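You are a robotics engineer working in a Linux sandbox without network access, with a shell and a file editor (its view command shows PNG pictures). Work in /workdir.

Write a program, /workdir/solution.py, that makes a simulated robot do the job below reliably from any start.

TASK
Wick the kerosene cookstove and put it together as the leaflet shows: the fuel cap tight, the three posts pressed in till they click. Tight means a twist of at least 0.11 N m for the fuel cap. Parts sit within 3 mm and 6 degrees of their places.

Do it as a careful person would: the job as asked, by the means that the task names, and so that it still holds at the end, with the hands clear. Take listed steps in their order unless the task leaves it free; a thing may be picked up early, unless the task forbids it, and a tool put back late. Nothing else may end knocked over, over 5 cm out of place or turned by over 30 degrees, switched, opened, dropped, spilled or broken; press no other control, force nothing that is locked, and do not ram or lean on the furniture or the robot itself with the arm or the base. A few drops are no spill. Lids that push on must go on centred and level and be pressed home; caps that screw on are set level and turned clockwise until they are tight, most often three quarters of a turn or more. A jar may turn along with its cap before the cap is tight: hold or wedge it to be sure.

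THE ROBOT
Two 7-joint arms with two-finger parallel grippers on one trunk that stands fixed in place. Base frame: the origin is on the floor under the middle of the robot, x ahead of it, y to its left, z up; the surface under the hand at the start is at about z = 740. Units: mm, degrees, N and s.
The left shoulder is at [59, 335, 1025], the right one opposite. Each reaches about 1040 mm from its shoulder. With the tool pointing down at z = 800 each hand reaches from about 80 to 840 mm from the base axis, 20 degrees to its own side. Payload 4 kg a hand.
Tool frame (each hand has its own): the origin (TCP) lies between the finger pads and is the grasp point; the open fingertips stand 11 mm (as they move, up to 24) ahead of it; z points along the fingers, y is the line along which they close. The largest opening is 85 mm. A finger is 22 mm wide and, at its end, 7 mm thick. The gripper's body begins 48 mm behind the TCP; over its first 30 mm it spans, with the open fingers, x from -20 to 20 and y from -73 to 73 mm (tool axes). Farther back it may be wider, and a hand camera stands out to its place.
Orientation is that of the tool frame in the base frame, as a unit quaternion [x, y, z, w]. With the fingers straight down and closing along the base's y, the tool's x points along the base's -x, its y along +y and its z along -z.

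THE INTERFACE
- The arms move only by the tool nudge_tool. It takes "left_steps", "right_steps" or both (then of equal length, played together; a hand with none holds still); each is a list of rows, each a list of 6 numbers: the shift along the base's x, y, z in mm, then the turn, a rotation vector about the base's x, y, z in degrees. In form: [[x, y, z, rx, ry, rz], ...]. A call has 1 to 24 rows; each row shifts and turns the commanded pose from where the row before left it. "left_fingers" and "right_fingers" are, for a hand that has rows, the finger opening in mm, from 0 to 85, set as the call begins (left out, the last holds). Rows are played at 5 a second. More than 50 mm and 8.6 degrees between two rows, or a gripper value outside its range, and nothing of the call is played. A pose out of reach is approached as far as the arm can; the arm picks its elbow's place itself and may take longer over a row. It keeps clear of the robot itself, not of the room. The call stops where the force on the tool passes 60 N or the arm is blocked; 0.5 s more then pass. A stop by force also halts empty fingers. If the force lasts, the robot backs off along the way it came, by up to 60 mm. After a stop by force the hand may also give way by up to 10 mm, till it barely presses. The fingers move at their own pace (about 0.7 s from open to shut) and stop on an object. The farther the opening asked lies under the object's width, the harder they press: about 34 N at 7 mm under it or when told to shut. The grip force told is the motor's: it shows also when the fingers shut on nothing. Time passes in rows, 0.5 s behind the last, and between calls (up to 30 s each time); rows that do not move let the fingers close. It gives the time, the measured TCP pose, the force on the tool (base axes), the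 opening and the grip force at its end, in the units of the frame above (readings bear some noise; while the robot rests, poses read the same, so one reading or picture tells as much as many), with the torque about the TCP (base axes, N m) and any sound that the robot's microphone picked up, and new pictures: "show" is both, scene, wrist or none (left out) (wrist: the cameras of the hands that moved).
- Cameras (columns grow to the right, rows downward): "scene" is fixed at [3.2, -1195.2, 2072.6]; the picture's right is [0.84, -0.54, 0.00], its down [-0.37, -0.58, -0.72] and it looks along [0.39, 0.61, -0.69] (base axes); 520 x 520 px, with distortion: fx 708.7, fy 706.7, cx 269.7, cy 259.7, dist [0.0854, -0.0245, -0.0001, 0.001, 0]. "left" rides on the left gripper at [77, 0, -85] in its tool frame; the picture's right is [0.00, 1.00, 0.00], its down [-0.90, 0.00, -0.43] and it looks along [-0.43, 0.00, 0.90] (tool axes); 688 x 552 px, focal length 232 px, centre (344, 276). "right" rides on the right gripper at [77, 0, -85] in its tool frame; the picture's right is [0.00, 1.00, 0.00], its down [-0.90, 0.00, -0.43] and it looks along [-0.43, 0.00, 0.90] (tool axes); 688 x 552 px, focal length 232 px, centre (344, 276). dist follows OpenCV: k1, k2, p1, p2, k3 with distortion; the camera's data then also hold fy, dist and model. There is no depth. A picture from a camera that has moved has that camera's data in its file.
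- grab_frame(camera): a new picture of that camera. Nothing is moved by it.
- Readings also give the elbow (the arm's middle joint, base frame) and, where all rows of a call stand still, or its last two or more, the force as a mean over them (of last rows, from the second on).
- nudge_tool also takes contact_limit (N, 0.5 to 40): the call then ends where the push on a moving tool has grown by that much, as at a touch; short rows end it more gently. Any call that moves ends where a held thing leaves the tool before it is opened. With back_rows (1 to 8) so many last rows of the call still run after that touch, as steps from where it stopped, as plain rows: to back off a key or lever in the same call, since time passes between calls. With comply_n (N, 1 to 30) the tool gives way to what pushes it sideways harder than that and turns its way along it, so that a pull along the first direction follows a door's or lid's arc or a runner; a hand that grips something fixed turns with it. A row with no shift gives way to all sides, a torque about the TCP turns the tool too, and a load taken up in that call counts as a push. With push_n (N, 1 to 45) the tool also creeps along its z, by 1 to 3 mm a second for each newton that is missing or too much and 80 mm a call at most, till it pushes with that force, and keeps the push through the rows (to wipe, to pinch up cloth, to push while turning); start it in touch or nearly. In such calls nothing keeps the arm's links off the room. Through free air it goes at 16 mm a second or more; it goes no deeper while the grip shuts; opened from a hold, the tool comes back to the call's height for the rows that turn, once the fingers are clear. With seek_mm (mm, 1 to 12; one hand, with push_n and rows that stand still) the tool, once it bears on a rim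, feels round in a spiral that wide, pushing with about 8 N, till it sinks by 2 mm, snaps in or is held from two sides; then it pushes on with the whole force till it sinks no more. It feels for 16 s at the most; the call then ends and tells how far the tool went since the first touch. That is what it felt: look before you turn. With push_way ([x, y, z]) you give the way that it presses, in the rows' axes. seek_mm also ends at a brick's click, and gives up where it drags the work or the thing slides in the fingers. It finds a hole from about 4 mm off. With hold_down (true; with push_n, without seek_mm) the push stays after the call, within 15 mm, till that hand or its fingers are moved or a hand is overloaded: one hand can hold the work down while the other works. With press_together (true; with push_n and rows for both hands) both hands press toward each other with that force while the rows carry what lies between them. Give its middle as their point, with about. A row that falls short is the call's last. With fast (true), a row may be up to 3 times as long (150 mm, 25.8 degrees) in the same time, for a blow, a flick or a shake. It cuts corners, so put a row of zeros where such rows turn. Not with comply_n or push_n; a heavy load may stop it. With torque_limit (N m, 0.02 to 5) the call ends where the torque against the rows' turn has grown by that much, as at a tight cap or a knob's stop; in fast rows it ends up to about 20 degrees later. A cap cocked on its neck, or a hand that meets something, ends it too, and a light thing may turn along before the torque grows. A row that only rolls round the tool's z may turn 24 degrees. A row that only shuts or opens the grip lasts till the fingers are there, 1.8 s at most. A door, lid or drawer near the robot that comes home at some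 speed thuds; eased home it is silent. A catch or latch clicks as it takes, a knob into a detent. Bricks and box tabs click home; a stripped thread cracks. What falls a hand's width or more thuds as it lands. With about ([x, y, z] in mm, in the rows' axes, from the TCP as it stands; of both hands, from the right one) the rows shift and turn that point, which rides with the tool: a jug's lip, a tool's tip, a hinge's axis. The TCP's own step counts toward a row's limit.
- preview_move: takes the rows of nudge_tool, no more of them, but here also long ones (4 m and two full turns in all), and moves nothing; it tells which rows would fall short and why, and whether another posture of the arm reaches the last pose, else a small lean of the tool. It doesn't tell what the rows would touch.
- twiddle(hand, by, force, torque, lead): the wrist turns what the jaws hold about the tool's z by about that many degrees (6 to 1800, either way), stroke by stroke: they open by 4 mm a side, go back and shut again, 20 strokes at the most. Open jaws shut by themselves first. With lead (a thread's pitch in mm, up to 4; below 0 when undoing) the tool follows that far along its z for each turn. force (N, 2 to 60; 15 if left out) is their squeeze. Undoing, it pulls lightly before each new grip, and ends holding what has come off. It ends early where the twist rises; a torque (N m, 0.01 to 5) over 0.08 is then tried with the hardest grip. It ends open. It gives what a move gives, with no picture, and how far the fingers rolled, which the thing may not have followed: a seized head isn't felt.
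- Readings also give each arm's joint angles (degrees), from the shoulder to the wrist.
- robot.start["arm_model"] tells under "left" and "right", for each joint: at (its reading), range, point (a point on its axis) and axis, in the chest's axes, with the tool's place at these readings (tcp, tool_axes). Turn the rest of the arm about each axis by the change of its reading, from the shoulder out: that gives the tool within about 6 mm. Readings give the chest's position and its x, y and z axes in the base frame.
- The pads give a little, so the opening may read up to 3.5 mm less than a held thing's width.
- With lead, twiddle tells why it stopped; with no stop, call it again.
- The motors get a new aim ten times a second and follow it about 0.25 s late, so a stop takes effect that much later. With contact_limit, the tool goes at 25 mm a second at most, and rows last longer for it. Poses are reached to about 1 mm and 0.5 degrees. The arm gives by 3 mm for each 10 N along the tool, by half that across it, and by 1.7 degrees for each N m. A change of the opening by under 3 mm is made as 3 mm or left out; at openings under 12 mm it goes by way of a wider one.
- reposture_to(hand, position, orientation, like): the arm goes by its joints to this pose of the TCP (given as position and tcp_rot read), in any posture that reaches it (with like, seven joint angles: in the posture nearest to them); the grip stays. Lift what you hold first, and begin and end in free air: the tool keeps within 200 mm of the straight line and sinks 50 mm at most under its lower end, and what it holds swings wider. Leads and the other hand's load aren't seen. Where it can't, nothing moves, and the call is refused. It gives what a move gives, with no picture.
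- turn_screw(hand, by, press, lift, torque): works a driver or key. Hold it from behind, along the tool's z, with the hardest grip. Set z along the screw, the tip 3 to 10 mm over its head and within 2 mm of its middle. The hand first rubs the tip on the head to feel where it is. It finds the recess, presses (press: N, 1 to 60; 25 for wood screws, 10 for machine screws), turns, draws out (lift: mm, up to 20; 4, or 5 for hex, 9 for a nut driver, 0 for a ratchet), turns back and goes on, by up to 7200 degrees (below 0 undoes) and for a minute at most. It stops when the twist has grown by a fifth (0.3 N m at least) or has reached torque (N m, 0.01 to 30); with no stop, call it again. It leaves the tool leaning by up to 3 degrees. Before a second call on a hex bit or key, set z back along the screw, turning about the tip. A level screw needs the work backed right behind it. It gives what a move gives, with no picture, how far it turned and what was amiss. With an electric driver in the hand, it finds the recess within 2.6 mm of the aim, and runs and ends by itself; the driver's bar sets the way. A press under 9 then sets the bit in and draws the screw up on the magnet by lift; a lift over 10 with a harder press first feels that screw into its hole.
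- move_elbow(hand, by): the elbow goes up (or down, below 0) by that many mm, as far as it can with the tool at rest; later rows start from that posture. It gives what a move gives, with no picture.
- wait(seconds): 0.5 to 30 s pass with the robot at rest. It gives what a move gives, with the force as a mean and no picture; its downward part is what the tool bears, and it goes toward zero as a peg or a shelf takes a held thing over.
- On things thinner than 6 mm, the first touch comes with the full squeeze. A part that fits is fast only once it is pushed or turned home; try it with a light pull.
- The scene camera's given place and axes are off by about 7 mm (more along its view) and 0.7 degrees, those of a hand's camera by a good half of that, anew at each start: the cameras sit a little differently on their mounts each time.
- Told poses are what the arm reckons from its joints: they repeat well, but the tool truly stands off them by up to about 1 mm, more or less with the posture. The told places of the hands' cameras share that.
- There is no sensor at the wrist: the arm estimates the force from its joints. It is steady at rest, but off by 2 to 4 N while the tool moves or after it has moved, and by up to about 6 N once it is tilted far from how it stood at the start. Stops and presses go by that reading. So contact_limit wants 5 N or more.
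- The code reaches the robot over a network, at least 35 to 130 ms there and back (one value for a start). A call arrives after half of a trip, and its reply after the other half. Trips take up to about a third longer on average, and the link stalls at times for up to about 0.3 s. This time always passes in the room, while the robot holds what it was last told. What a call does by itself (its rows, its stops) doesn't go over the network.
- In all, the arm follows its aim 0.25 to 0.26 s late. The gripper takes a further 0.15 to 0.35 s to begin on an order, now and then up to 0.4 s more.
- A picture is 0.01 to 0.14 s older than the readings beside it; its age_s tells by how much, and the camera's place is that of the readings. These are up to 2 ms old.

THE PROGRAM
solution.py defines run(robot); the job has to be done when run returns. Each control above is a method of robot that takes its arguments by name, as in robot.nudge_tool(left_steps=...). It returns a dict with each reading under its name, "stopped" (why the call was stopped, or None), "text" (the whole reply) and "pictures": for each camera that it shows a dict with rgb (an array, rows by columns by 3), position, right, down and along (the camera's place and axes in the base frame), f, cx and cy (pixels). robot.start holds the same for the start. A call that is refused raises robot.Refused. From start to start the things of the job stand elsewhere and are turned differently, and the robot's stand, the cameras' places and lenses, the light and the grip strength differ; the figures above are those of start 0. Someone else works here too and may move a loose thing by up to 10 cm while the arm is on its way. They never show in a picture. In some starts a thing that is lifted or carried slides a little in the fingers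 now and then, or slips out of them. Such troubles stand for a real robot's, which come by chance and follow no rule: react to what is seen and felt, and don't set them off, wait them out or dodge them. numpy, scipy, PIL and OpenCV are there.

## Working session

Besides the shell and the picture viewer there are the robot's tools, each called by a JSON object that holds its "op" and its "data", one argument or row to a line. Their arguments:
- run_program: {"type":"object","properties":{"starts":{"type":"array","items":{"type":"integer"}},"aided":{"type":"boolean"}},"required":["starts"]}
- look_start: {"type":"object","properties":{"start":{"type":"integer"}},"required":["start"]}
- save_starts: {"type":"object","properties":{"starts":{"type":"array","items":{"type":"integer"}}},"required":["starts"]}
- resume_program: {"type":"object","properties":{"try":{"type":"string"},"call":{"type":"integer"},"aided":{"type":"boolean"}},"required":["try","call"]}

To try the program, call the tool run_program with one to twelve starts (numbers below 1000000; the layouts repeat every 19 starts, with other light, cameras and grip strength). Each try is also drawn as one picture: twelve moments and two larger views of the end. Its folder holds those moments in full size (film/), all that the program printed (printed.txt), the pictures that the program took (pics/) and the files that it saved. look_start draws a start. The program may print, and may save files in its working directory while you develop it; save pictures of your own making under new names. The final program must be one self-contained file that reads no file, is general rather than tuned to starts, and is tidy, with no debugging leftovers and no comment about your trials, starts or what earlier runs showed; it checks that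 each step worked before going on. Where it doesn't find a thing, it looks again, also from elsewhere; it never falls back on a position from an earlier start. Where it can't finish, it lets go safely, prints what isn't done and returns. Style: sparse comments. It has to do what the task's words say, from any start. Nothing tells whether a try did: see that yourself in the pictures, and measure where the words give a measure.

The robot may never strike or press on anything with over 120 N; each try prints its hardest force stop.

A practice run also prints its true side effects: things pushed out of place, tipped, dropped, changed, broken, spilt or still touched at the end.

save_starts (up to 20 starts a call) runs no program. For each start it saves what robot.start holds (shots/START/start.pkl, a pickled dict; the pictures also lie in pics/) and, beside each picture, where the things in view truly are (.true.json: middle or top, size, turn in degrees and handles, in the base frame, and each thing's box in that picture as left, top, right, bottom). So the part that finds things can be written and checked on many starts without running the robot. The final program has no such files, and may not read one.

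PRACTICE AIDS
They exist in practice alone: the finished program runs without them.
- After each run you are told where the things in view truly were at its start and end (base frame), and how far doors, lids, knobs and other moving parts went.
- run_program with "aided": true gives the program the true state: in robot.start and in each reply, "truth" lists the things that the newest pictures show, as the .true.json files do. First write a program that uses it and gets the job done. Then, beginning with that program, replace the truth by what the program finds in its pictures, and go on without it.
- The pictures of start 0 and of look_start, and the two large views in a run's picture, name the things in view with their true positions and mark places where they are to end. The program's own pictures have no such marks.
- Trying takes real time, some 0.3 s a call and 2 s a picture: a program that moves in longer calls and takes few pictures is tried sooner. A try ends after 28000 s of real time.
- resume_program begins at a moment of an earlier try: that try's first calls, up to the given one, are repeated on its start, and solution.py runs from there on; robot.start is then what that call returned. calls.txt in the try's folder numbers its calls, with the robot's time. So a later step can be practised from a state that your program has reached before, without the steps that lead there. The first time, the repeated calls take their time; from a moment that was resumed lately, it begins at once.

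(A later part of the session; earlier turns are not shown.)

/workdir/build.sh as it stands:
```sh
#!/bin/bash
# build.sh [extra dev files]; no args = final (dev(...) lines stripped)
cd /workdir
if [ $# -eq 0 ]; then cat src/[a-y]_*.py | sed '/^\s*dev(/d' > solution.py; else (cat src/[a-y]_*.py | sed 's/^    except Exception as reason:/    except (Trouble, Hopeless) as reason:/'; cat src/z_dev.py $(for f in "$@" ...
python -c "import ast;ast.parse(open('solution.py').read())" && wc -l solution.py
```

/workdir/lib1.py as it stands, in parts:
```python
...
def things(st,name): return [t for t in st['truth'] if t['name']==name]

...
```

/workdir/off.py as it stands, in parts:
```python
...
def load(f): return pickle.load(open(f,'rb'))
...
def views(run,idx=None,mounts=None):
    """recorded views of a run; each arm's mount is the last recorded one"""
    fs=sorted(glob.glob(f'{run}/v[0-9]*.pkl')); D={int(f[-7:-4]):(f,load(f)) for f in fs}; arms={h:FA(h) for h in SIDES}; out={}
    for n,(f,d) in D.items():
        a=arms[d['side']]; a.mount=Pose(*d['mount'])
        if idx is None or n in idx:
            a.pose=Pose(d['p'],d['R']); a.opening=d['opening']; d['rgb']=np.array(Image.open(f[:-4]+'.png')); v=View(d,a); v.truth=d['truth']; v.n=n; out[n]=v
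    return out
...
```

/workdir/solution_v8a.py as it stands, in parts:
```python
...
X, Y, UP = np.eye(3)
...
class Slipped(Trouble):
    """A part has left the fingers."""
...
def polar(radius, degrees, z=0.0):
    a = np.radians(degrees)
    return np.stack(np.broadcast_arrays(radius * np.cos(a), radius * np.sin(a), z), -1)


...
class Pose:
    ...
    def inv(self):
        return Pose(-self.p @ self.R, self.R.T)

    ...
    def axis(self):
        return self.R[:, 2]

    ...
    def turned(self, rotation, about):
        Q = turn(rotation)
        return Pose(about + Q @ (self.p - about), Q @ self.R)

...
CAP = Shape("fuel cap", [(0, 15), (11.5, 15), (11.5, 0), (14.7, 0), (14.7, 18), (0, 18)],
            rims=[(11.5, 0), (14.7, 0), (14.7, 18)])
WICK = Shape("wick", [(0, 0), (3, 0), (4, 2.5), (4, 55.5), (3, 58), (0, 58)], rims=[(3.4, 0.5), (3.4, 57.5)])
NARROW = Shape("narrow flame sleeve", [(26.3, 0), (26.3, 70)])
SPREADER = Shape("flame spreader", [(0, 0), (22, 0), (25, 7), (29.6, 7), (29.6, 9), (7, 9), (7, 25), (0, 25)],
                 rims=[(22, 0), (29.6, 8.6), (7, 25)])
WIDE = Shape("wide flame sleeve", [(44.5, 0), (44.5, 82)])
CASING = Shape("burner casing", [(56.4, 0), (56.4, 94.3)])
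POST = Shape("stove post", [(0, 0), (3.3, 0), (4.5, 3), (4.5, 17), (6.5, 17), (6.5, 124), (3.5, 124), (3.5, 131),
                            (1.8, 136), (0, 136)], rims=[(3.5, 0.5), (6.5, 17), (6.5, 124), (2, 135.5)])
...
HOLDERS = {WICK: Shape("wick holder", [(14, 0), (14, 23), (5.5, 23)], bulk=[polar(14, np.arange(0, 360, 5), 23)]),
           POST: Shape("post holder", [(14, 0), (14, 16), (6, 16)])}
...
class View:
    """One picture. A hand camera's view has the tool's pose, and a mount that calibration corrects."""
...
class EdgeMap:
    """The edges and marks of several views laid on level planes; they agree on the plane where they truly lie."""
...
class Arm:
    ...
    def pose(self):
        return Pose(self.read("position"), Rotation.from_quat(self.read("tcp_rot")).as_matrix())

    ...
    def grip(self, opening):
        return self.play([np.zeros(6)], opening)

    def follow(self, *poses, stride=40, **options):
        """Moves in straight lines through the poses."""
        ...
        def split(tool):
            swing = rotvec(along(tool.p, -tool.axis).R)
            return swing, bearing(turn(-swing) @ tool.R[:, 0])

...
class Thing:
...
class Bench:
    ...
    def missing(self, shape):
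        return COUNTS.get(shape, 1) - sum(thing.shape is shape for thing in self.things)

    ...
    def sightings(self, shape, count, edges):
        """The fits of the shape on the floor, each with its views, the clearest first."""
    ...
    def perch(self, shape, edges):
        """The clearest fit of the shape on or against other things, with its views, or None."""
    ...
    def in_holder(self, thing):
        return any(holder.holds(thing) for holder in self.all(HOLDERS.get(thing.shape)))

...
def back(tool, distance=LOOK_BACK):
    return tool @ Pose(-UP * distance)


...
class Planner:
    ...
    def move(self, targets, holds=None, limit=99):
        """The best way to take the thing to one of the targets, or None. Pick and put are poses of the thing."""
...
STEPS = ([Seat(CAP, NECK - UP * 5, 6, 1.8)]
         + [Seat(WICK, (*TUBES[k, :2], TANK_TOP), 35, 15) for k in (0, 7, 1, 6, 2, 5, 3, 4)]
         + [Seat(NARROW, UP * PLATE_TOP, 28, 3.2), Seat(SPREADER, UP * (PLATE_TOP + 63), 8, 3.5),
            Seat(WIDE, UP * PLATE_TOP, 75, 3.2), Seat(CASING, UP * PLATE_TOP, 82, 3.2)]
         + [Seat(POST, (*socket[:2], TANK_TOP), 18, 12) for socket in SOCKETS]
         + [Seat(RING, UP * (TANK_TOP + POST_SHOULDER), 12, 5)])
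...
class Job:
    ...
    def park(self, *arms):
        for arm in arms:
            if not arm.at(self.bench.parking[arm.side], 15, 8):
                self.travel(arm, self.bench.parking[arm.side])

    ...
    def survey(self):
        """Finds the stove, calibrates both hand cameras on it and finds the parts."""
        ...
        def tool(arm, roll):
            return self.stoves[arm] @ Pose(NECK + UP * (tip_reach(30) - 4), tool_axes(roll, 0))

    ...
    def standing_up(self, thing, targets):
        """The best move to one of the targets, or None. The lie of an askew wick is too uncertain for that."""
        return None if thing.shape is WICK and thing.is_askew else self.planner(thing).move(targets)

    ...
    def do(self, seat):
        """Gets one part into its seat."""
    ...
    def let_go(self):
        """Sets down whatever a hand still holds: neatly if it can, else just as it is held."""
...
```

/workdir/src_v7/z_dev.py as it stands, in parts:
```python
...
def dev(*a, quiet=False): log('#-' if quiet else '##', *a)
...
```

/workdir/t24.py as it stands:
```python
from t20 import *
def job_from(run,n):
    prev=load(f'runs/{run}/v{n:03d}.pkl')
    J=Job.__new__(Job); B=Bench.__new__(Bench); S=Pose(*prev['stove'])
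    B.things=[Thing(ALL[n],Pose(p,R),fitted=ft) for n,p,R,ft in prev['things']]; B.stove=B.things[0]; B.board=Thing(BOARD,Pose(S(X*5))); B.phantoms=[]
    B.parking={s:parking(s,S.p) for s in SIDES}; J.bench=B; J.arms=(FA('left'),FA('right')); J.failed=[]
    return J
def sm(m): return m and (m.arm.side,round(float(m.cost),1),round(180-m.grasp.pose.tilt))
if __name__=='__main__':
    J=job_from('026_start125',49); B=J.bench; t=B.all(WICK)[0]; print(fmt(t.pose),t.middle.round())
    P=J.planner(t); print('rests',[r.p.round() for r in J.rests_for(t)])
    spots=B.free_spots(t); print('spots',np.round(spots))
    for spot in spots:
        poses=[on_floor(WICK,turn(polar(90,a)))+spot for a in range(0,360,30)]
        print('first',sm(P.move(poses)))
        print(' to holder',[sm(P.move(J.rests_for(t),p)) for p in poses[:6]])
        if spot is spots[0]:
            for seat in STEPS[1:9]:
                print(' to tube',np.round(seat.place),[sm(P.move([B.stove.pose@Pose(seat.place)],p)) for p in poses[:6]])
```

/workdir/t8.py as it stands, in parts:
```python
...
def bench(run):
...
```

```bash
cd /workdir && tail -40 runs/040_start223/printed.txt; ls runs/040_start223/pics | grep png | tail -70 | tr '\n' ' '; cat t38.py; cat t43.py; cat x_drop.py
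```

```text
the wide flame sleeve is not where it was; trying again
the stove post slipped out of the hand; trying again
the fingers missed the stove post; trying again
the fingers missed the stove post; trying again
the stove post is out of reach; trying again
the stove post is out of reach; trying again
the stove post is out of reach; trying again
the stove post is out of reach; trying again
the stove post is out of reach; trying again
Stopped: the stove post is not to be found. Not done: stove post, pot ring.
687_right.png 689_right.png 691_right.png 693_right.png 699_left.png 701_left.png 703_left.png 710_right.png 712_right.png 714_right.png 718_left.png 720_left.png 722_left.png 728_right.png 730_right.png 732_right.png 734_right.png 740_left.png 742_left.png 744_left.png 746_left.png 752_right.png 755_right.png 757_right.png 759_right.png 764_left.png 766_left.png 768_left.png 774_right.png 776_right.png 778_right.png 784_left.png 786_left.png 788_left.png 793_right.png 795_right.png 797_right.png 799_right.png 806_left.png 808_left.png 810_left.png 812_left.png 818_right.png 820_right.png 822_right.png 824_right.png 829_left.png 831_left.png 833_left.png 840_right.png 842_right.png 844_right.png 846_right.png 851_left.png 853_left.png 855_left.png 857_left.png 862_right.png 864_right.png 866_right.png 868_right.png 874_left.png 876_left.png 878_left.png 884_right.png 886_right.png 888_right.png 892_left.png 894_left.png 896_left.png from t24 import *
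import json
def plain(run,dev,names,opening=85):
    V=views('runs/'+dev,{1,13,48,49}); out=[]
    for n in names:
        side=n.split('_')[1]; ref=[v for v in V.values() if v.arm.side==side][0]
        d=json.load(open(f'runs/{run}/pics/{n}.json')); d['rgb']=np.array(Image.open(f'runs/{run}/pics/{n}.png').convert('RGB'))
        v=View(d); nominal=ref.tool.inv@ref.told; ref.arm.pose=v.told@nominal.inv; ref.arm.opening=opening; out.append(View(d,ref.arm))
    return out
def dev(*a,**k): pass
import off; off.dev=dev
if __name__=='__main__':
    J=job_from('036_start215',48); B=J.bench; B.things=[t for t in B.things if t.shape is not WICK or t.fitted]; print([(t.shape.name[:6],t.pose.p.round(1).tolist()) for t in B.all(HOLDERS[WICK])],B.missing(WICK))
    for names in (['363_left','365_left','367_left','369_left'],['405_left','407_left','409_left','411_left'],['483_left','485_left','487_left','489_left']):
        V=plain('035_start215','036_start215',names); m=np.mean([v.tool.p for v in V],0)
        E=EdgeMap(V,m[:2]-260,m[:2]+260,990)
        for h in B.all(HOLDERS[WICK]):
            vs=[v for v in nearest(V,h.middle,3) if v.shows(h.middle)]
            if vs and is_filled(h.shape,h.pose,vs): print('filled',h.pose.p.round(),[round(float(sample(v.marks,v.project(h.pose(MARKS[STANDS[WICK]][1])))[:,1].mean()),2) for v in vs])
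        for f,vs in B.sightings(WICK,1,E): print('floor',f.pose(WICK.middle).round(1),round(f.pose.tilt),round(f.support,2))
        t0=time.time(); p=B.perch(WICK,E); print('perch',p and (p[0].pose(WICK.middle).round(1),p[0].pose.axis.round(2),round(p[0].support,2)),round(time.time()-t0))
        if p:
            t=Thing(WICK,p[0].pose); B.things.append(t); print(sm(J.better_pose(t,B.stove.pose@Pose(STEPS[8].place)))); B.things.remove(t)
from t24 import *
# replay the search after each drop, then plan
import re
def dev(*a,**k): pass
for run in sorted(glob.glob('runs/'+sys.argv[1])):
    v=0
    for l in open(run+'/log.txt'):
        if l.startswith('view'): v=int(l.split()[1])
        if l.startswith('## DROP wick') and os.path.exists(f'{run}/v{v+4:03d}.pkl'):
            V=list(views(run,set(range(v+1,v+5))).values()); J=job_from(run[5:],v+1); B=J.bench; old=list(B.things); t0=time.time()
            if B.missing(WICK)!=1 or len({w.arm.side for w in V})>1 or np.ptp([w.tool.p[2] for w in V])>9: continue
            m=np.mean([w.tool.p for w in V],0); B.search(WICK,EdgeMap(V,m[:2]-260,m[:2]+260,990),True); t1=time.time()
            for t in [t for t in B.things if t not in old] or [None]:
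                if not t: print(run[5:],v,'none'); break
                T=min((x for w in V for x in w.truth if x['name']=='cotton wick'),key=lambda x:norm(t.middle-x['centre']))
                target=B.stove.pose@Pose(STEPS[8].place); B.things=[o for o in B.things if o is t or o.shape is not WICK or o.fitted]
                m=len(sys.argv)>2 and (J.standing_up(t,[target]) or J.better_pose(t,target))
                print(run[5:],v,(t.middle-B.stove.pose.p).round(),'err',(t.middle-T['centre']).round(1),f"tilt {t.pose.tilt:.0f}/{T['tilt']}",m and (sm(m),m.grasp.opening,round(m.grasp.cost,1),round(m.put.tilt)),round(t1-t0),round(time.time()-t1),flush=True)


_DROPS = {CAP: 1, NARROW: 1, SPREADER: 1, WIDE: 1, CASING: 1, POST: 2, RING: 1}; _LEFT = [None]; _RNG = []
_pick, _play = Job.pick, Arm.play
def _droppick(self, thing, move):
    _pick(self, thing, move); sh = thing.shape; _LEFT[0] = None
    if not _RNG: _RNG.append(np.random.default_rng(int(abs(move.arm.pose.p.sum()) * 10)))
    if _DROPS.get(sh) and thing.pose.tilt < 40 and sh is _NOW[0] and (sh is not POST or self.bench.in_holder(thing)):
        _DROPS[sh] -= 1; _LEFT[0] = int(_RNG[0].integers(2, 16))
def _dropplay(self, rows, fingers=None, **options):
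    if self.load and _LEFT[0] is not None:
        if len(rows) > _LEFT[0] or options:
            k = 0 if options else _LEFT[0]; _LEFT[0] = None
            if k: _play(self, rows[:k], fingers)
            dev('DROP', self.load.shape.name, (self.pose(self.load.pose.p) - _JOB[0].bench.stove.pose.p).round())
            _play(self, [np.zeros(6)] * 2, self.load.grasp.width + 10)
            return _play(self, [np.zeros(6)], 0)
        _LEFT[0] -= len(rows)
    return _play(self, rows, fingers, **options)
Job.pick, Arm.play = _droppick, _dropplay
_NOW = [None]
def run(robot):
    job = Job(robot); job.survey()
    for k, seat in enumerate(STEPS):
        if 1 <= k <= 8: continue
        _NOW[0] = seat.shape
        try: job.do(seat)
        except Hopeless as e:
            print('HOPELESS', e)
            if seat.shape in (NARROW, POST): break
    job.let_go(); job.park(*job.arms)
```

View /workdir/runs/040_start223/pics/485_right.png

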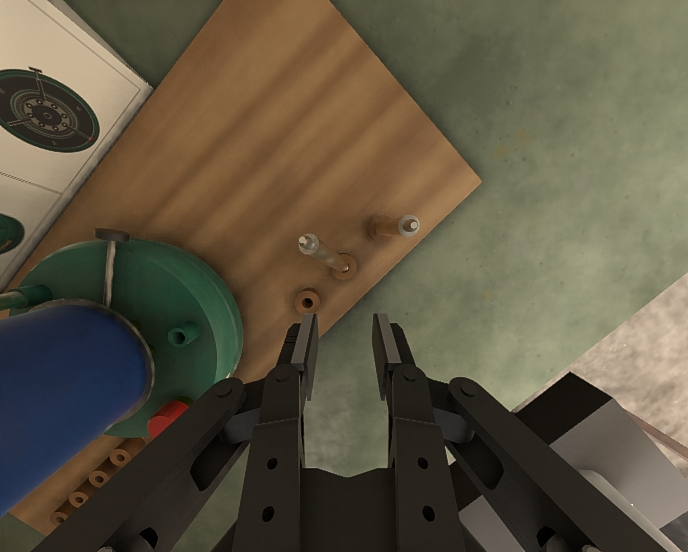

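```bash
cd /workdir && cat t24.py off.py src/z_dev.py src/h_run.py x_stop.py x_survey.py; cat src/d_arm.py
```

```text
from t20 import *
def job_from(run,n):
    prev=load(f'runs/{run}/v{n:03d}.pkl')
    J=Job.__new__(Job); B=Bench.__new__(Bench); S=Pose(*prev['stove'])
    B.things=[Thing(ALL[n],Pose(p,R),fitted=ft) for n,p,R,ft in prev['things']]; B.stove=B.things[0]; B.board=Thing(BOARD,Pose(S(X*5))); B.phantoms=[]
    B.parking={s:parking(s,S.p) for s in SIDES}; J.bench=B; J.arms=(FA('left'),FA('right')); J.failed=[]
    return J
def sm(m): return m and (m.arm.side,round(float(m.cost),1),round(180-m.grasp.pose.tilt))
if __name__=='__main__':
    J=job_from('026_start125',49); B=J.bench; t=B.all(WICK)[0]; print(fmt(t.pose),t.middle.round())
    P=J.planner(t); print('rests',[r.p.round() for r in J.rests_for(t)])
    spots=B.free_spots(t); print('spots',np.round(spots))
    for spot in spots:
        poses=[on_floor(WICK,turn(polar(90,a)))+spot for a in range(0,360,30)]
        print('first',sm(P.move(poses)))
        print(' to holder',[sm(P.move(J.rests_for(t),p)) for p in poses[:6]])
        if spot is spots[0]:
            for seat in STEPS[1:9]:
                print(' to tube',np.round(seat.place),[sm(P.move([B.stove.pose@Pose(seat.place)],p)) for p in poses[:6]])
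import os,pickle,glob,time
from PIL import Image,ImageDraw
for _f in sorted(glob.glob('/workdir/src/[a-y]_*.py')): exec(compile(open(_f).read(),_f,'exec'))
def load(f): return pickle.load(open(f,'rb'))
M0=Pose((77,0,-85),np.c_[Y,unit([-.903,0,-.43]),unit([-.43,0,.903])])
class FA:
    def __init__(s,side): s.side=side; s.mount=M0
    def at(s,*a): return False
def oldview(f,arm,told=False):
    p=load(f); st=p['st']; h=arm.side
    arm.pose=Pose(st[h+'_position'],Rotation.from_quat(st[h+'_tcp_rot']).as_matrix()); arm.opening=st[h+'_opening']
    v=View(p,arm)
    if told: v.tool=v.told@M0.inv
    return v
def draw(view,items,box=None,S=3,pad=25,mask=False):
    pts=[]
    for shape,pose in items:
        seen=view.camera.inv@pose; m=match_edges(view,shape,seen,1.5)
        uv=view.pixels(seen(m.points)); ok=m.weights*np.exp(-.5*(misses(view,m,seen)/.8)**2)
        pts+=list(zip(uv,ok))
    if box is None:
        U=np.array([u for u,_ in pts]) if pts else np.array([[300,250],[400,350]]); box=(*np.floor(U.min(0)-pad).astype(int),*np.ceil(U.max(0)+pad).astype(int))
    if S<0: S=-S/max(box[2]-box[0],box[3]-box[1])
    rgb=(255*(view.rgb/255.)**.75).astype(np.uint8)
    if mask: rgb[view.free<.5,2]=140
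    im=Image.fromarray(rgb).crop(box); im=im.resize((int(im.width*S),int(im.height*S)),Image.BICUBIC); d=ImageDraw.Draw(im)
    for u,ok in pts:
        x,y=(u+.5-box[:2])*S; d.ellipse([x-1,y-1,x+1,y+1],fill=(0,255,255) if ok>.4 else (255,0,255))
    return im
def cat(ims,f='v/a.png',cols=1):
    rows=[ims[i:i+cols] for i in range(0,len(ims),cols)]
    M=Image.new('RGB',(max(sum(i.width for i in r) for r in rows),sum(max(i.height for i in r) for r in rows))); y=0
    for r in rows:
        x=0
        for i in r: M.paste(i,(x,y)); x+=i.width
        y+=max(i.height for i in r)
    M.save(f)
def fmt(P): return f'{P.p.round(1)} ax{P.axis.round(3)} yaw{bearing(P.R[:,0]):.1f}'
def views(run,idx=None,mounts=None):
    """recorded views of a run; each arm's mount is the last recorded one"""
    fs=sorted(glob.glob(f'{run}/v[0-9]*.pkl')); D={int(f[-7:-4]):(f,load(f)) for f in fs}; arms={h:FA(h) for h in SIDES}; out={}
    for n,(f,d) in D.items():
        a=arms[d['side']]; a.mount=Pose(*d['mount'])
        if idx is None or n in idx:
            a.pose=Pose(d['p'],d['R']); a.opening=d['opening']; d['rgb']=np.array(Image.open(f[:-4]+'.png')); v=View(d,a); v.truth=d['truth']; v.n=n; out[n]=v
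    return out
RUNS=sorted(glob.glob('/workdir/runs/00[89]_start*'),key=lambda r:int(r.split('start')[1])%19)
def survey(run):
    V=views(run); st=load(run+'/start.pkl'); things={}
    for t in st['truth']+[t for v in V.values() for t in v.truth or []]: things[(t['name'],tuple(np.round(np.array(t['centre'])/8)) if t['name'] in('cotton wick','stove post') else 0)]=t
    T=np.r_[np.array([t['centre'] for t in things.values() if 'wick' in t['name']]).min(0)[:2]+(128,-165),752]
    if not os.path.exists(run+'/cal.pkl'):
        for r in (range(1,6),range(10,15)):
            a=V[r[0]].arm; a.mount=M0; s=calibrate(a,Pose(T)+(2,-2,0),[V[k] for k in r]); print(run[-2:],(s.p-T).round(1)[:2],round(bearing(s.R[:,0]),2),(M0.inv@a.mount).p.round(1),rotvec(M0.R.T@a.mount.R).round(2),np.round([support(STOVE,s,[V[k]])[0] for k in r],2))
        pickle.dump([(V[k].arm.mount.p,V[k].arm.mount.R) for k in (1,10)],open(run+'/cal.pkl','wb'))
    for k,m in zip((1,10),load(run+'/cal.pkl')): V[k].arm.mount=Pose(*m)
    return V,Pose(T),list(things.values())

NOTE=[]
def dev(*a,**k): NOTE[:]=a
def versus(*a): return ''


import pickle, time
from PIL import Image
_JOB = []; _init = Job.__init__
def _devinit(self, robot): _init(self, robot); _JOB[:] = [self]
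Job.__init__ = _devinit
_N = [0]; _RIG = []
_view, _call = Arm.view, Rig.call
def _devview(self):
    v = _view(self); _N[0] += 1; v.n = _N[0]
    pic = self.rig.reading['pictures'][self.side]
    d = {k: x for k, x in pic.items() if k != 'rgb'}
    d.update(side=self.side, p=v.tool.p, R=v.tool.R, opening=v.opening, mount=(self.mount.p, self.mount.R), truth=self.rig.reading.get('truth'), call=self.rig.__dict__.get('n', 0))
    ld = self.load; job = _JOB[0] if _JOB else None
    d['load'] = ld and (ld.shape.name, ld.pose.p, ld.pose.R, ld.grasp.width)
    if job and job.bench: d['things'] = [(t.shape.name, t.pose.p, t.pose.R, t.fitted) for t in job.bench.things]; d['stove'] = (job.stoves[self].p, job.stoves[self].R)
    pickle.dump(d, open(f'v{_N[0]:03d}.pkl', 'wb')); Image.fromarray(v.rgb).save(f'v{_N[0]:03d}.png', compress_level=1)
    log('view', _N[0], self.side)
    return v
def log(*a):
    with open('log.txt', 'a') as f: print(*a, file=f)
def _devcall(self, name, **a):
    _RIG[:] = [self]; t = time.time(); r = _call(self, name, **a); self.n = self.__dict__.get('n', 0) + 1
    h = a.get('hand') or ('left' if 'left_steps' in a else 'right')
    if name not in ('grab_frame',):
        extra = [l[:150] for l in r['text'].split('\n') if not l.startswith(('left_', 'right_', 'chest', 'time', 'left joints', 'right joints'))]
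        opts = {k: v for k, v in a.items() if not k.endswith('steps') and k not in ('hand', 'position', 'orientation', 'like')}
        log(self.n, name[:5], h[0], len(a.get(h + '_steps', [])), opts or '', 't', r.get('time'), f'({time.time() - t:.1f})', r.get(h + '_position'), 'F', r.get(h + '_ft_force'), 'T', r.get(h + '_ft_torque'), 'o', r.get(h + '_opening'), 'q', [int(x) for x in r.get(h + '_joint angles', [])], extra or '')
    return r
Arm.view, Rig.call = _devview, _devcall
def fmt(P): return f'{P.p.round(1)} ax{P.axis.round(3)} yaw{bearing(P.R[:, 0]):.1f}'
def dev(*a, quiet=False): log('#-' if quiet else '##', *a)
NAMES = {WICK: 'cotton wick'}
def versus(shape, pose):
    """estimate minus truth"""
    c = pose(shape.middle); L = [t for t in _RIG[0].reading.get('truth') or [] if t['name'] == NAMES.get(shape, shape.name)]
    if not L: return '-'
    t = min(L, key=lambda t: norm(c - t['centre']))
    return f"err{(c - t['centre']).round(1)} tilt {pose.tilt:.1f}/{t['tilt']}"


def run(robot):
    job, todo = Job(robot), list(STEPS)
    try:
        job.survey()
        while todo:
            job.do(todo[0])
            todo.pop(0)
    except Exception as reason:
        print(f"Stopped: {reason}. Not done: {', '.join(seat.shape.name for seat in todo)}.")
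    if job.bench:
        try:
            job.let_go()
            job.park(*job.arms)
        except Exception as reason:
            print(f"The hands are not parked: {reason}.")


def run(robot):
    job = Job(robot); job.survey()
    try:
        for seat in STEPS[:9]: job.do(seat)
    except Hopeless as e: print('HOPELESS', e)


def run(robot):
    rig = Rig(robot)
    pictures = robot.start["pictures"]
    first = [View(pictures["scene"])] + [View(pictures[s], rig.arms[s]) for s in SIDES]
    pickle.dump(robot.start, open('start.pkl', 'wb'))
    middle, score = spot_stove(first)
    def park(arm):
        y = middle[1] + (400 if arm.side == "left" else -500)
        arm.fly(Pose((470, y, 1100), tool_axes(0, 12)))
    for arm in rig.arms.values():
        arm.raise_elbow()
    park(rig.arms["right"])
    stove = None
    for side in SIDES:
        arm = rig.arms[side]
        views = []
        for distance, tilt, roll in ((230, 25, 0), (230, 25, 80), (115, 25, 80), (115, 25, -80), (115, 25, 0)):
            target = middle + UP * PLATE_TOP
            tool = Pose(target, tool_axes(arm.heading_to(target), tilt)) @ Pose(-UP * distance) @ spin(roll)
            arm.fly(tool)
            views.append(arm.view())
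            if stove is None:
                middle, score = spot_stove(views)
                found = fit_stove(middle, views)
                stove = Pose((*found.pose.p[:2], BOARD_Z), found.pose.R); middle = stove.p
                log('first', score, fmt(found.pose), found.support)
        m0 = arm.mount
        s = calibrate(arm, stove, views); d = m0.inv @ arm.mount
        print(side, fmt(s), d.p.round(1), rotvec(d.R).round(2), np.round([support(STOVE, s, [v])[0] for v in views], 2))
        sign = -MIRROR[side][1]
        arm.follow(arm.pose + UP * 100)
        for dx, dy, tilt in ((-30, 200, 22), (-30, 400, 22), (-200, 400, 12), (-200, 200, 12)):
            arm.fly(Pose((middle[0] + dx, middle[1] + sign * dy, 1050), tool_axes(0, tilt)))
            arm.view()
        park(arm)


# ---------------------------------------------------------------- the arms

SHOULDER = np.array([60, -330, 1025.0])
UPPER_ARM, FOREARM, WRIST_TO_TCP = 420.8, 314.3, 309.4
MIRROR = {"left": np.array([1, -1.0, 1]), "right": np.ones(3)}
DOWN = tool_axes(0, 0)

# What a hand holds, with its pose in the tool frame.
Load = namedtuple("Load", "shape pose grasp")


def riding_points(opening, load):
    return np.concatenate([hand_points(opening)] + ([load.pose(load.shape.skin[::5])] if load else []))


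def raised(tool, points, ceiling):
    """The tool, lifted as far as needed for the points that ride with it to be over the ceiling."""
    return tool + UP * max(0, ceiling - tool(points)[:, 2].min())


def wrapped(degrees):
    return (degrees + 180) % 360 - 180


def joint_angles(side, tool):
    """The posture with the elbow at its highest, or None out of reach."""
    p, x, z = np.array([tool.p, tool.R[:, 0], tool.axis]) * MIRROR[side]
    wrist = p - WRIST_TO_TCP * z - SHOULDER
    span = norm(wrist)
    if not 270 < span < 722:
        return None
    aim = wrist / span
    cos = (UPPER_ARM ** 2 + span ** 2 - FOREARM ** 2) / (2 * UPPER_ARM * span)
    upper = aim * cos + unit(UP - aim * aim[2]) * np.sqrt(1 - cos ** 2)
    fore = (wrist - UPPER_ARM * upper) / FOREARM
    hinge, knuckle = unit(cross(UP, aim)), unit(cross(fore, z))

    def between(a, b, axis):
        return np.degrees(np.arctan2(cross(a, b) @ axis, a @ b))

    return np.array([bearing(aim), between(UP, upper, hinge), 0, between(upper, fore, hinge),
                     -between(hinge, knuckle, fore), between(fore, z, knuckle), -between(cross(z, knuckle), x, z)])


def strain(side, tool):
    """0 for an easy posture, about 1 near a limit or a singularity, infinite beyond."""
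    q = joint_angles(side, tool)
    if q is None:
        return np.inf
    shares = np.clip([(65 - q[3]) / 38, (q[3] - 115) / 22, (45 - q[5]) / 27, (q[5] - 95) / 17,
                      (abs(q[4]) - 60) / 70, (abs(q[6]) - 70) / 85], 0, None)
    return np.inf if shares.max() > 1 else float(shares @ shares)


class Rig:
    """The robot with its newest readings."""

    def __init__(self, robot):
        self.robot, self.reading, self.sounds = robot, dict(robot.start), ""
        self.arms = {side: Arm(self, side) for side in SIDES}

    def call(self, name, **arguments):
        try:
            reply = getattr(self.robot, name)(**arguments)
        except self.robot.Refused as refusal:
            raise Trouble(f"a call was refused ({refusal})") from refusal
        self.reading.update(reply)
        self.sounds += str(reply.get("heard", ""))
        return reply


class Arm:
    def __init__(self, rig, side):
        self.rig, self.side, self.load = rig, side, None
        self.shoulder = SHOULDER * MIRROR[side]
        self.aim = self.pose
        self.mount = self.pose.inv @ View(rig.reading["pictures"][side]).told

    def read(self, name):
        return np.array(self.rig.reading[f"{self.side}_{name}"], float)

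    @property
    def pose(self):
        return Pose(self.read("position"), Rotation.from_quat(self.read("tcp_rot")).as_matrix())

    @property
    def opening(self):
        return float(self.read("opening"))

    def heading_to(self, point):
        return bearing(point - self.shoulder)

    def view(self):
        return View(self.rig.call("grab_frame", camera=self.side)["pictures"][self.side], self)

    def play(self, rows, fingers=None, **options):
        """Tells whether the rows ran to their end, and keeps track of the commanded pose."""
        if fingers is not None:
            options[f"{self.side}_fingers"] = float(np.clip(fingers, 0, 85))
        rows = np.array(rows, float)
        for chunk in np.split(rows, range(24, len(rows), 24)):
            stopped = self.rig.call("nudge_tool", **{f"{self.side}_steps": chunk.tolist()}, **options)["stopped"]
            for row in chunk:
                self.aim = Pose(self.aim.p + row[:3], turn(row[3:]) @ self.aim.R)
            dev('aim', (self.pose.p - self.aim.p).round(1), rotvec(self.pose.R @ self.aim.R.T).round(1), quiet=True)
            if stopped or "push_n" in options:
                self.aim = self.pose
            elif chunk.any() and self.at(self.aim, 2.5, 2):
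                self.aim = self.aim.toward(self.pose, 0.35)
            if self.load and self.opening < max(1.0, self.load.grasp.width - 5):
                shape, self.load = self.load.shape, None
                raise Slipped(f"the {shape.name} slipped out of the hand", shape, self.pose.p)
            if stopped:
                return False
        return True

    def grip(self, opening):
        return self.play([np.zeros(6)], opening)

    def follow(self, *poses, stride=40, **options):
        """Moves in straight lines through the poses."""
        rows, last = [], self.aim
        for pose in poses:
            step = np.r_[pose.p - last.p, rotvec(pose.R @ last.R.T)]
            count = int(max(norm(step[:3]) / stride, norm(step[3:]) / 7.5)) + 1
            rows += [step / count] * count
            last = pose
        return self.play(rows, **options)

    def at(self, pose, distance, degrees):
        return norm(self.pose.p - pose.p) < distance and norm(rotvec(pose.R @ self.pose.R.T)) < degrees

    def settle(self, pose):
        for _ in range(2):
            if not self.at(pose, 0.8, 0.4):
                self.follow(pose)

    def arc(self, goal):
        """Poses on the straight way to goal, rolling the way round that the last joint allows."""
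        def split(tool):
            swing = rotvec(along(tool.p, -tool.axis).R)
            return swing, bearing(turn(-swing) @ tool.R[:, 0])

        start, sign = self.pose, MIRROR[self.side][1]
        (swing0, roll0), (swing1, roll1) = split(start), split(goal)
        near0 = self.heading_to(start.p) + sign * self.read("joint angles")[6]
        near1 = self.heading_to(goal.p) + sign * joint_angles(self.side, goal)[6]
        roll0, roll1 = near0 + wrapped(roll0 - near0), near1 + wrapped(roll1 - near1)
        count = int(max(norm(goal.p - start.p) / 38, np.hypot(norm(swing1 - swing0), roll1 - roll0) / 7)) + 1
        return [Pose(start.p + s * (goal.p - start.p),
                     turn(swing0 + s * (swing1 - swing0)) @ turn(UP * (roll0 + s * (roll1 - roll0))) @ DOWN)
                for s in np.arange(1, count + 1) / count]

    def raise_elbow(self):
        q = joint_angles(self.side, self.pose)
        if q is not None and SHOULDER[2] + UPPER_ARM * np.cos(np.radians(q[1])) > self.read("elbow")[2] + 12:
            self.rig.call("move_elbow", hand=self.side, by=300)

    def aloft(self, tool, ceiling):
        """The pose, lifted over the ceiling and leaning outward as far as it takes to be in reach there."""
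        hinge, riding = unit(cross(tool.p - self.shoulder, UP)), riding_points(self.opening, self.load)
        for lean in range(0, 61, 4):
            pose = raised(tool.turned(hinge * lean, tool.p), riding, ceiling)
            q = joint_angles(self.side, pose)
            if q is not None and q[3] > 27:
                return pose
        raise Trouble("a pose is out of reach")

    def glide(self, goal, ceiling, fingers=None):
        """Goes to goal without sinking under the ceiling. Tells whether it got there, in the planned posture."""
        self.follow(*(self.aloft(pose, ceiling) for pose in self.arc(goal)), fingers=fingers)
        self.raise_elbow()
        if not self.at(goal, 8, 3):
            self.follow(goal)
        astray = np.abs(self.read("joint angles") - joint_angles(self.side, goal))[[3, 5, 6]].max() > 70
        return self.at(goal, 8, 3) and not astray

    @property
    def is_backward(self):
        """An arm that is turned back to front would run into its first joint's end."""
        q = self.read("joint angles")
        return abs(q[0]) > (70 if q[1] < 0 else 110)

    def unwind(self, ceiling):
        """Swings the elbow out and draws the hand in: raising the elbow there turns the first joint forward."""
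        drop = self.read("elbow")[2] - SHOULDER[2] - 330
        if self.is_backward and drop > 10:
            self.rig.call("move_elbow", hand=self.side, by=-float(drop))
        home = self.aloft(Pose(self.shoulder + (210, 0, 100), DOWN), ceiling)
        if not self.glide(home, ceiling):
            with suppress(Trouble):
                self.rig.call("reposture_to", hand=self.side, position=home.p.tolist(),
                              orientation=Rotation.from_matrix(home.R).as_quat().tolist(),
                              like=joint_angles(self.side, home).tolist())
            self.aim = self.pose

    def fly(self, goal, ceiling, fingers=None):
        """Goes to the pose over goal."""
        goal = self.aloft(goal, ceiling)
        if self.is_backward or not self.glide(goal, ceiling, fingers):
            self.unwind(ceiling)
            self.glide(goal, ceiling, fingers)
        if not self.at(goal, 8, 3):
            raise Trouble(f"the {self.side} arm did not get where it should")
```

```bash
cd /workdir && cat > x_lean.py <<'EOF'


_DROPS = {POST: 3}; _RNG = []
_pick = Job.pick
def _leanpick(self, thing, move):
    upright = self.bench.in_holder(thing) and thing.pose.tilt < 2
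    _pick(self, thing, move); sh = thing.shape; arm = move.arm
    if not _RNG: _RNG.append(np.random.default_rng(int(abs(move.arm.pose.p.sum()) * 10)))
    if _DROPS.get(sh) and upright:
        _DROPS[sh] -= 1; r = _RNG[0]
        lift, tilt, a = r.uniform(7, 10), r.uniform(12, 18), r.uniform(0, 360)
        mouth = thing.pose(UP * HOLDERS[sh].height)
        arm.follow(arm.aim + UP * lift)
        arm.follow(arm.aim.turned(polar(tilt, a), mouth))
        dev('DROP', sh.name, round(lift), round(tilt), round(a))
        load, arm.load = arm.load, None
        arm.grip(40)
        arm.follow(back(arm.aim, 50))
        raise Slipped("dropped", sh, arm.pose.p)
Job.pick = _leanpick
def run(robot):
    job = Job(robot); job.survey()
    try:
        for seat in STEPS[13:16]: job.do(seat)
    except Hopeless as e: print('HOPELESS', e)
    job.let_go(); job.park(*job.arms)
EOF
./build.sh x_lean.py
```

```text
1871 solution.py
```

{"op": "run_program", "data": {
  "starts": [223],
  "aided": true
}}

```text
start 223: the program ran to its end; ended at 328 s after 202 calls; force stops 0; side effects: none; picture: runs/041_start223/film.png
truly, at the start (base frame, mm): cotton wick middle [595.0, 55.0, 781.0], turned -90.0 degrees; cotton wick middle [595.0, 103.0, 781.0], turned -90.0 degrees; cotton wick middle [595.0, 151.0, 781.0], turned -90.0 degrees; cotton wick middle [595.0, 199.0, 781.0], turned -90.0 degrees; cotton wick middle [547.0, 55.0, 781.0], turned -90.0 degrees; cotton wick middle [547.0, 103.0, 781.0], turned -90.0 degrees; cotton wick middle [547.0, 151.0, 781.0], turned -90.0 degrees; cotton wick middle [547.0, 199.0, 781.0], turned -90.0 degrees; narrow flame sleeve middle [691.0, -507.0, 787.0], turned -176.0 degrees; flame spreader middle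 [580.0, -484.0, 764.0], turned -109.0 degrees; wide flame sleeve middle [805.0, -521.0, 789.0], turned 21.0 degrees; burner casing middle [778.0, -305.0, 799.0], turned -90.0 degrees; pot ring middle [769.0, 234.0, 764.0], turned 9.0 degrees; fuel cap middle [733.0, -411.0, 761.0], turned 100.0 degrees; stove post middle [565.0, -270.0, 820.0], turned -90.0 degrees; stove post middle [565.0, -330.0, 820.0], turned -90.0 degrees
truly, at the end (base frame, mm): cotton wick middle [595.0, 55.0, 781.0], turned -90.0 degrees; cotton wick middle [595.0, 103.0, 781.0], turned -90.0 degrees; cotton wick middle [595.0, 151.0, 781.0], turned -90.0 degrees; cotton wick middle [595.0, 199.0, 781.0], turned -90.0 degrees; cotton wick middle [547.0, 55.0, 781.0], turned -90.0 degrees; cotton wick middle [547.0, 103.0, 781.0], turned -90.0 degrees; cotton wick middle [547.0, 151.0, 781.0], turned -90.0 degrees; cotton wick middle [547.0, 199.0, 781.0], turned -90.0 degrees; narrow flame sleeve middle [691.0, -507.0, 787.0], turned -176.0 degrees; flame spreader middle [580.0, -484.0, 764.0], turned -109.0 degrees; wide flame sleeve middle [805.0, -521.0, 789.0], turned 21.0 degrees; burner casing middle [778.0, -305.0, 799.0], turned -90.0 degrees; pot ring middle [769.0, 234.0, 764.0], turned 9.0 degrees; fuel cap middle [733.0, -411.0, 761.0], turned 100.0 degrees; stove post middle [758.0, -110.0, 881.0], turned -10.0 degrees; stove post middle [634.0, -38.0, 881.0], turned 6.0 degrees
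dropped; trying again
dropped; trying again
dropped; trying again
```

```bash
cd /workdir && grep -E '^##' runs/041_start223/log.txt | sed -n '/DROP/,$p' | cut -c1-200 | head -60
```

```text
## DROP stove post 10 14 25
## search stove post [0.5  0.3  0.3  0.26 0.26 0.2  0.13 0.09]
## perch stove post []
## plan stove post ('right', 0.9, 15) [ 564.4 -269.6  752. ] ax[0. 0. 1.] yaw0.0
## again post in its holder 0.38 [2. 0. 0.] err[1.4 0.5 0. ] tilt 0.0/0
## DROP stove post 9 17 308
## search stove post [0.4  0.26 0.21 0.16 0.11 0.08]
## perch stove post []
## plan stove post ('right', 1.4, 28) [ 564.4 -269.6  752. ] ax[0. 0. 1.] yaw0.0
## again post in its holder 0.48 [0.5 0.8 0. ] err[-0.   1.2  0. ] tilt 0.0/0
## DROP stove post 8 13 280
## search stove post [0.36 0.31 0.22 0.15 0.11 0.06]
## perch stove post []
## plan stove post ('right', 1.6, 15) [ 564.4 -269.6  752. ] ax[0. 0. 1.] yaw0.0
## again post in its holder 0.36 [ 0.4 -0.1  0. ] err[0.9 0.3 0. ] tilt 0.0/0
## load stove post nominal err[-0.1  0.5 -0.2] tilt 0.2/0
## stove 0.82/68 [-0.1  0.1  0. ]
## lower stove post [0. 0. 0.] [0.8 0.3 1.6]
## plan stove post ('right', 1.0, 15) [ 564.4 -329.4  752. ] ax[0. 0. 1.] yaw0.0
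## again post in its holder 0.34 [1.  0.7 0. ] err[0.4 1.3 0. ] tilt 0.0/0
## load stove post nominal err[-0.6 -0.8 -0.8] tilt 0.2/0
## stove 0.77/117 [ 0.3 -0.4  0. ]
## lower stove post [0. 0. 0.] [0.3 0.  1.4]
## plan stove post ('right', 0.1, 0) [ 565.1 -389.6  752. ] ax[0. 0. 1.] yaw0.0
## again post in its holder 0.53 [0.7 0.1 0. ] err[-192.2 -279.5  -61. ] tilt 0.0/0
## load stove post nominal err[   0.  -143.4   35.5] tilt 0.1/0
## stove 0.69/164 [ 0.2 -0.2  0. ]
## lower stove post [0. 0. 0.] [0.3 0.3 1.7]
```

```bash
cd /workdir && ./build.sh && ls runs/041_start223/*.pkl | tail -3; sed -n '470,580p' runs/040_start223/calls.txt | cut -c1-150 | grep -n grab | head -40; cat > t44.py <<'EOF'
from t24 import *
import json
def plain(run,dev,names,opening=85):
    V=views('runs/'+dev,{1,13,19,20}); out=[]
    for n in names:
        side=n.split('_')[1]; ref=[v for v in V.values() if v.arm.side==side][0]
        d=json.load(open(f'runs/{run}/pics/{n}.json')); d['rgb']=np.array(Image.open(f'runs/{run}/pics/{n}.png').convert('RGB'))
        v=View(d); nominal=ref.tool.inv@ref.told; ref.arm.pose=v.told@nominal.inv; ref.arm.opening=opening; out.append(View(d,ref.arm))
    return out
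def dev(*a,**k): pass
def state():
    J=job_from('041_start223',19); B=J.bench
    B.things=[t for t in B.things if t.shape not in (WICK,CAP,NARROW,SPREADER,WIDE,CASING) and not (t.shape is POST and t.pose.p[1]>-360)]
    for s in STEPS[9:14]: B.things.append(Thing(s.shape,B.stove.pose@Pose(s.place),fitted=True))
    return J,B
if __name__=='__main__':
    J,B=state(); print([(t.shape.name,t.pose.p.round().tolist()) for t in B.things],B.missing(POST))
    for names in (['500_right','502_right','504_right','506_right'],['526_right','528_right','530_right','532_right']):
        V=plain('040_start223','041_start223',names); m=np.mean([v.tool.p for v in V],0)
        E=EdgeMap(V,m[:2]-260,m[:2]+260,990)
        for f,vs in B.sightings(POST,1,E): print('floor',f.pose(POST.middle).round(1),round(f.pose.tilt),round(f.support,2))
        t0=time.time(); p=B.perch(POST,E); print('perch',p and (p[0].pose(POST.middle).round(1),p[0].pose.axis.round(2),round(p[0].support,2)),round(time.time()-t0))
        if p:
            t=Thing(POST,p[0].pose); B.things.append(t); print(sm(J.standing_up(t,[B.stove.pose@Pose(STEPS[14].place)]))); B.things.remove(t)
EOF
ls runs/040_start223/pics | grep png | sed -n '1,400p' | awk -F_ '$1>460 && $1<690' | tr '\n' ' '; python t44.py
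```

```text
1789 solution.py
runs/041_start223/v038.pkl
runs/041_start223/v039.pkl
runs/041_start223/v040.pkl
6:475 787.4 s grab_frame
8:477 789.2 s grab_frame
10:479 791.7 s grab_frame
12:481 794.3 s grab_frame
17:486 818.6 s grab_frame
19:488 820.9 s grab_frame
21:490 823.0 s grab_frame
26:495 849.5 s grab_frame
28:497 850.8 s grab_frame
30:499 852.5 s grab_frame
35:504 876.1 s grab_frame
37:506 878.2 s grab_frame
39:508 880.6 s grab_frame
44:513 904.7 s grab_frame
52:521 918.6 s grab_frame
78:547 965.0 s grab_frame
80:549 966.2 s grab_frame
82:551 967.5 s grab_frame
84:553 968.8 s grab_frame
88:557 990.5 s grab_frame
90:559 992.5 s grab_frame
92:561 994.3 s grab_frame
94:563 997.0 s grab_frame
100:569 1022.7 s grab_frame
102:571 1024.6 s grab_frame
104:573 1026.2 s grab_frame
106:575 1028.3 s grab_frame
111:580 1053.2 s grab_frame
463_right.png 475_right.png 477_right.png 479_right.png 481_right.png 485_right.png 500_right.png 502_right.png 504_right.png 506_right.png 513_left.png 515_left.png 517_left.png 519_left.png 526_right.png 528_right.png 530_right.png 532_right.png 537_left.png 539_left.png 541_left.png 547_right.png 549_right.png 551_right.png 556_left.png 558_left.png 560_left.png 566_right.png 574_right.png 601_right.png 603_right.png 605_right.png 607_right.png 611_left.png 613_left.png 615_left.png 617_left.png 624_right.png 626_right.png 628_right.png 630_right.png 635_left.png 637_left.png 639_left.png 646_right.png 648_right.png 650_right.png 654_left.png 656_left.png 658_left.png 665_right.png 667_right.png 669_right.png 671_right.png 676_left.png 678_left.png 680_left.png 682_left.png 687_right.png 689_right.png Traceback (most recent call last):
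  File "/workdir/t44.py", line 17, in <module>
    J,B=state(); print([(t.shape.name,t.pose.p.round().tolist()) for t in B.things],B.missing(POST))
        ~~~~~^^
  File "/workdir/t44.py", line 12, in state
    J=job_from('041_start223',19); B=J.bench
  File "/workdir/t24.py", line 4, in job_from
    J=Job.__new__(Job); B=Bench.__new__(Bench); S=Pose(*prev['stove'])
                                                        ~~~~^^^^^^^^^
KeyError: 'stove'
```

```bash
cd /workdir && grep -n -E '^view' runs/041_start223/log.txt | sed -n 17,24p; sed -i "s/job_from('041_start223',19)/job_from('041_start223',20)/; s/{1,13,19,20}/{1,13,21}/" t44.py && python t44.py; sed -n '455,620p' runs/040_start223/calls.txt | cut -c1-140 | grep -v grab | head -120
```

```text
64:view 17 right
67:view 18 right
70:view 19 right
91:view 20 right
113:view 21 right
116:view 22 right
119:view 23 right
122:view 24 right
[('stove', [675.0, -109.0, 752.0]), ('pot ring', [768.0, 234.0, 752.0]), ('wick holder', [594.0, 151.0, 752.0]), ('wick holder', [594.0, 199.0, 752.0]), ('wick holder', [546.0, 55.0, 752.0]), ('wick holder', [546.0, 151.0, 752.0]), ('wick holder', [546.0, 103.0, 752.0]), ('wick holder', [546.0, 199.0, 752.0]), ('wick holder', [594.0, 55.0, 752.0]), ('wick holder', [594.0, 103.0, 752.0]), ('post holder', [564.0, -270.0, 752.0]), ('stove post', [565.0, -390.0, 752.0]), ('post holder', [565.0, -390.0, 752.0]), ('post holder', [564.0, -329.0, 752.0]), ('narrow flame sleeve', [675.0, -109.0, 842.0]), ('flame spreader', [675.0, -109.0, 905.0]), ('wide flame sleeve', [675.0, -109.0, 842.0]), ('burner casing', [675.0, -109.0, 842.0]), ('stove post', [758.0, -109.0, 812.0])] 1
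perch None 13
perch None 13
456 726.0 s nudge_tool
458 747.5 s nudge_tool
459 749.3 s nudge_tool
460 752.2 s nudge_tool
461 754.0 s nudge_tool
462 754.7 s nudge_tool
464 756.6 s nudge_tool
466 758.3 s nudge_tool
468 760.9 s nudge_tool
470 781.2 s nudge_tool
471 782.9 s nudge_tool
472 785.5 s nudge_tool
473 786.5 s nudge_tool
474 787.3 s nudge_tool
476 789.2 s nudge_tool
478 791.6 s nudge_tool
480 794.2 s nudge_tool
482 813.6 s nudge_tool
483 815.4 s nudge_tool
484 817.8 s nudge_tool
485 818.5 s nudge_tool
487 820.8 s nudge_tool
489 822.9 s nudge_tool
491 844.9 s nudge_tool
492 845.8 s nudge_tool
493 848.6 s nudge_tool
494 849.4 s nudge_tool
496 850.7 s nudge_tool
498 852.4 s nudge_tool
500 871.0 s nudge_tool
501 872.8 s nudge_tool
502 875.3 s nudge_tool
503 876.1 s nudge_tool
505 878.1 s nudge_tool
507 880.5 s nudge_tool
509 899.5 s nudge_tool
510 901.2 s nudge_tool
511 903.4 s nudge_tool
512 904.6 s nudge_tool
514 905.5 s nudge_tool
515 908.5 s nudge_tool
516 909.7 s nudge_tool
517 911.6 s nudge_tool
518 914.4 s nudge_tool
519 916.4 s move_elbow
520 918.5 s nudge_tool
522 920.2 s nudge_tool
523 923.4 s nudge_tool
524 924.2 s nudge_tool
525 925.0 s nudge_tool
526 925.8 s nudge_tool
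527 926.6 s nudge_tool
528 927.3 s nudge_tool
529 928.9 s nudge_tool
530 930.1 s nudge_tool
531 930.8 s nudge_tool
532 932.0 s nudge_tool
533 933.0 s nudge_tool
534 934.2 s nudge_tool
535 935.0 s nudge_tool
536 935.8 s nudge_tool
537 936.5 s nudge_tool
538 937.3 s nudge_tool
539 938.1 s nudge_tool
540 938.9 s nudge_tool
541 939.7 s nudge_tool
542 940.9 s nudge_tool
543 942.0 s nudge_tool
544 942.8 s nudge_tool
545 964.1 s nudge_tool
546 964.9 s nudge_tool
548 966.2 s nudge_tool
550 967.4 s nudge_tool
552 968.7 s nudge_tool
554 987.5 s nudge_tool
555 989.7 s nudge_tool
556 990.5 s nudge_tool
558 992.4 s nudge_tool
560 994.2 s nudge_tool
562 996.9 s nudge_tool
564 1015.8 s nudge_tool
565 1016.8 s nudge_tool
566 1020.1 s nudge_tool
567 1021.9 s nudge_tool
568 1022.6 s nudge_tool
570 1024.5 s nudge_tool
572 1026.2 s nudge_tool
574 1028.2 s nudge_tool
576 1047.7 s nudge_tool
577 1050.6 s nudge_tool
578 1052.3 s nudge_tool
579 1053.1 s nudge_tool
581 1055.2 s nudge_tool
583 1057.3 s nudge_tool
585 1078.5 s nudge_tool
586 1079.5 s nudge_tool
587 1081.9 s nudge_tool
588 1082.9 s nudge_tool
589 1083.7 s nudge_tool
591 1085.7 s nudge_tool
593 1088.2 s nudge_tool
595 1106.1 s nudge_tool
596 1108.5 s nudge_tool
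597 1109.3 s nudge_tool
599 1110.7 s nudge_tool
601 1112.4 s nudge_tool
603 1145.4 s nudge_tool
604 1147.2 s nudge_tool
605 1150.1 s nudge_tool
606 1151.8 s nudge_tool
607 1152.6 s nudge_tool
609 1154.1 s nudge_tool
611 1156.1 s nudge_tool
613 1157.4 s nudge_tool
615 1178.8 s nudge_tool
616 1180.5 s nudge_tool
617 1182.7 s nudge_tool
618 1183.5 s nudge_tool
620 1185.4 s nudge_tool
```

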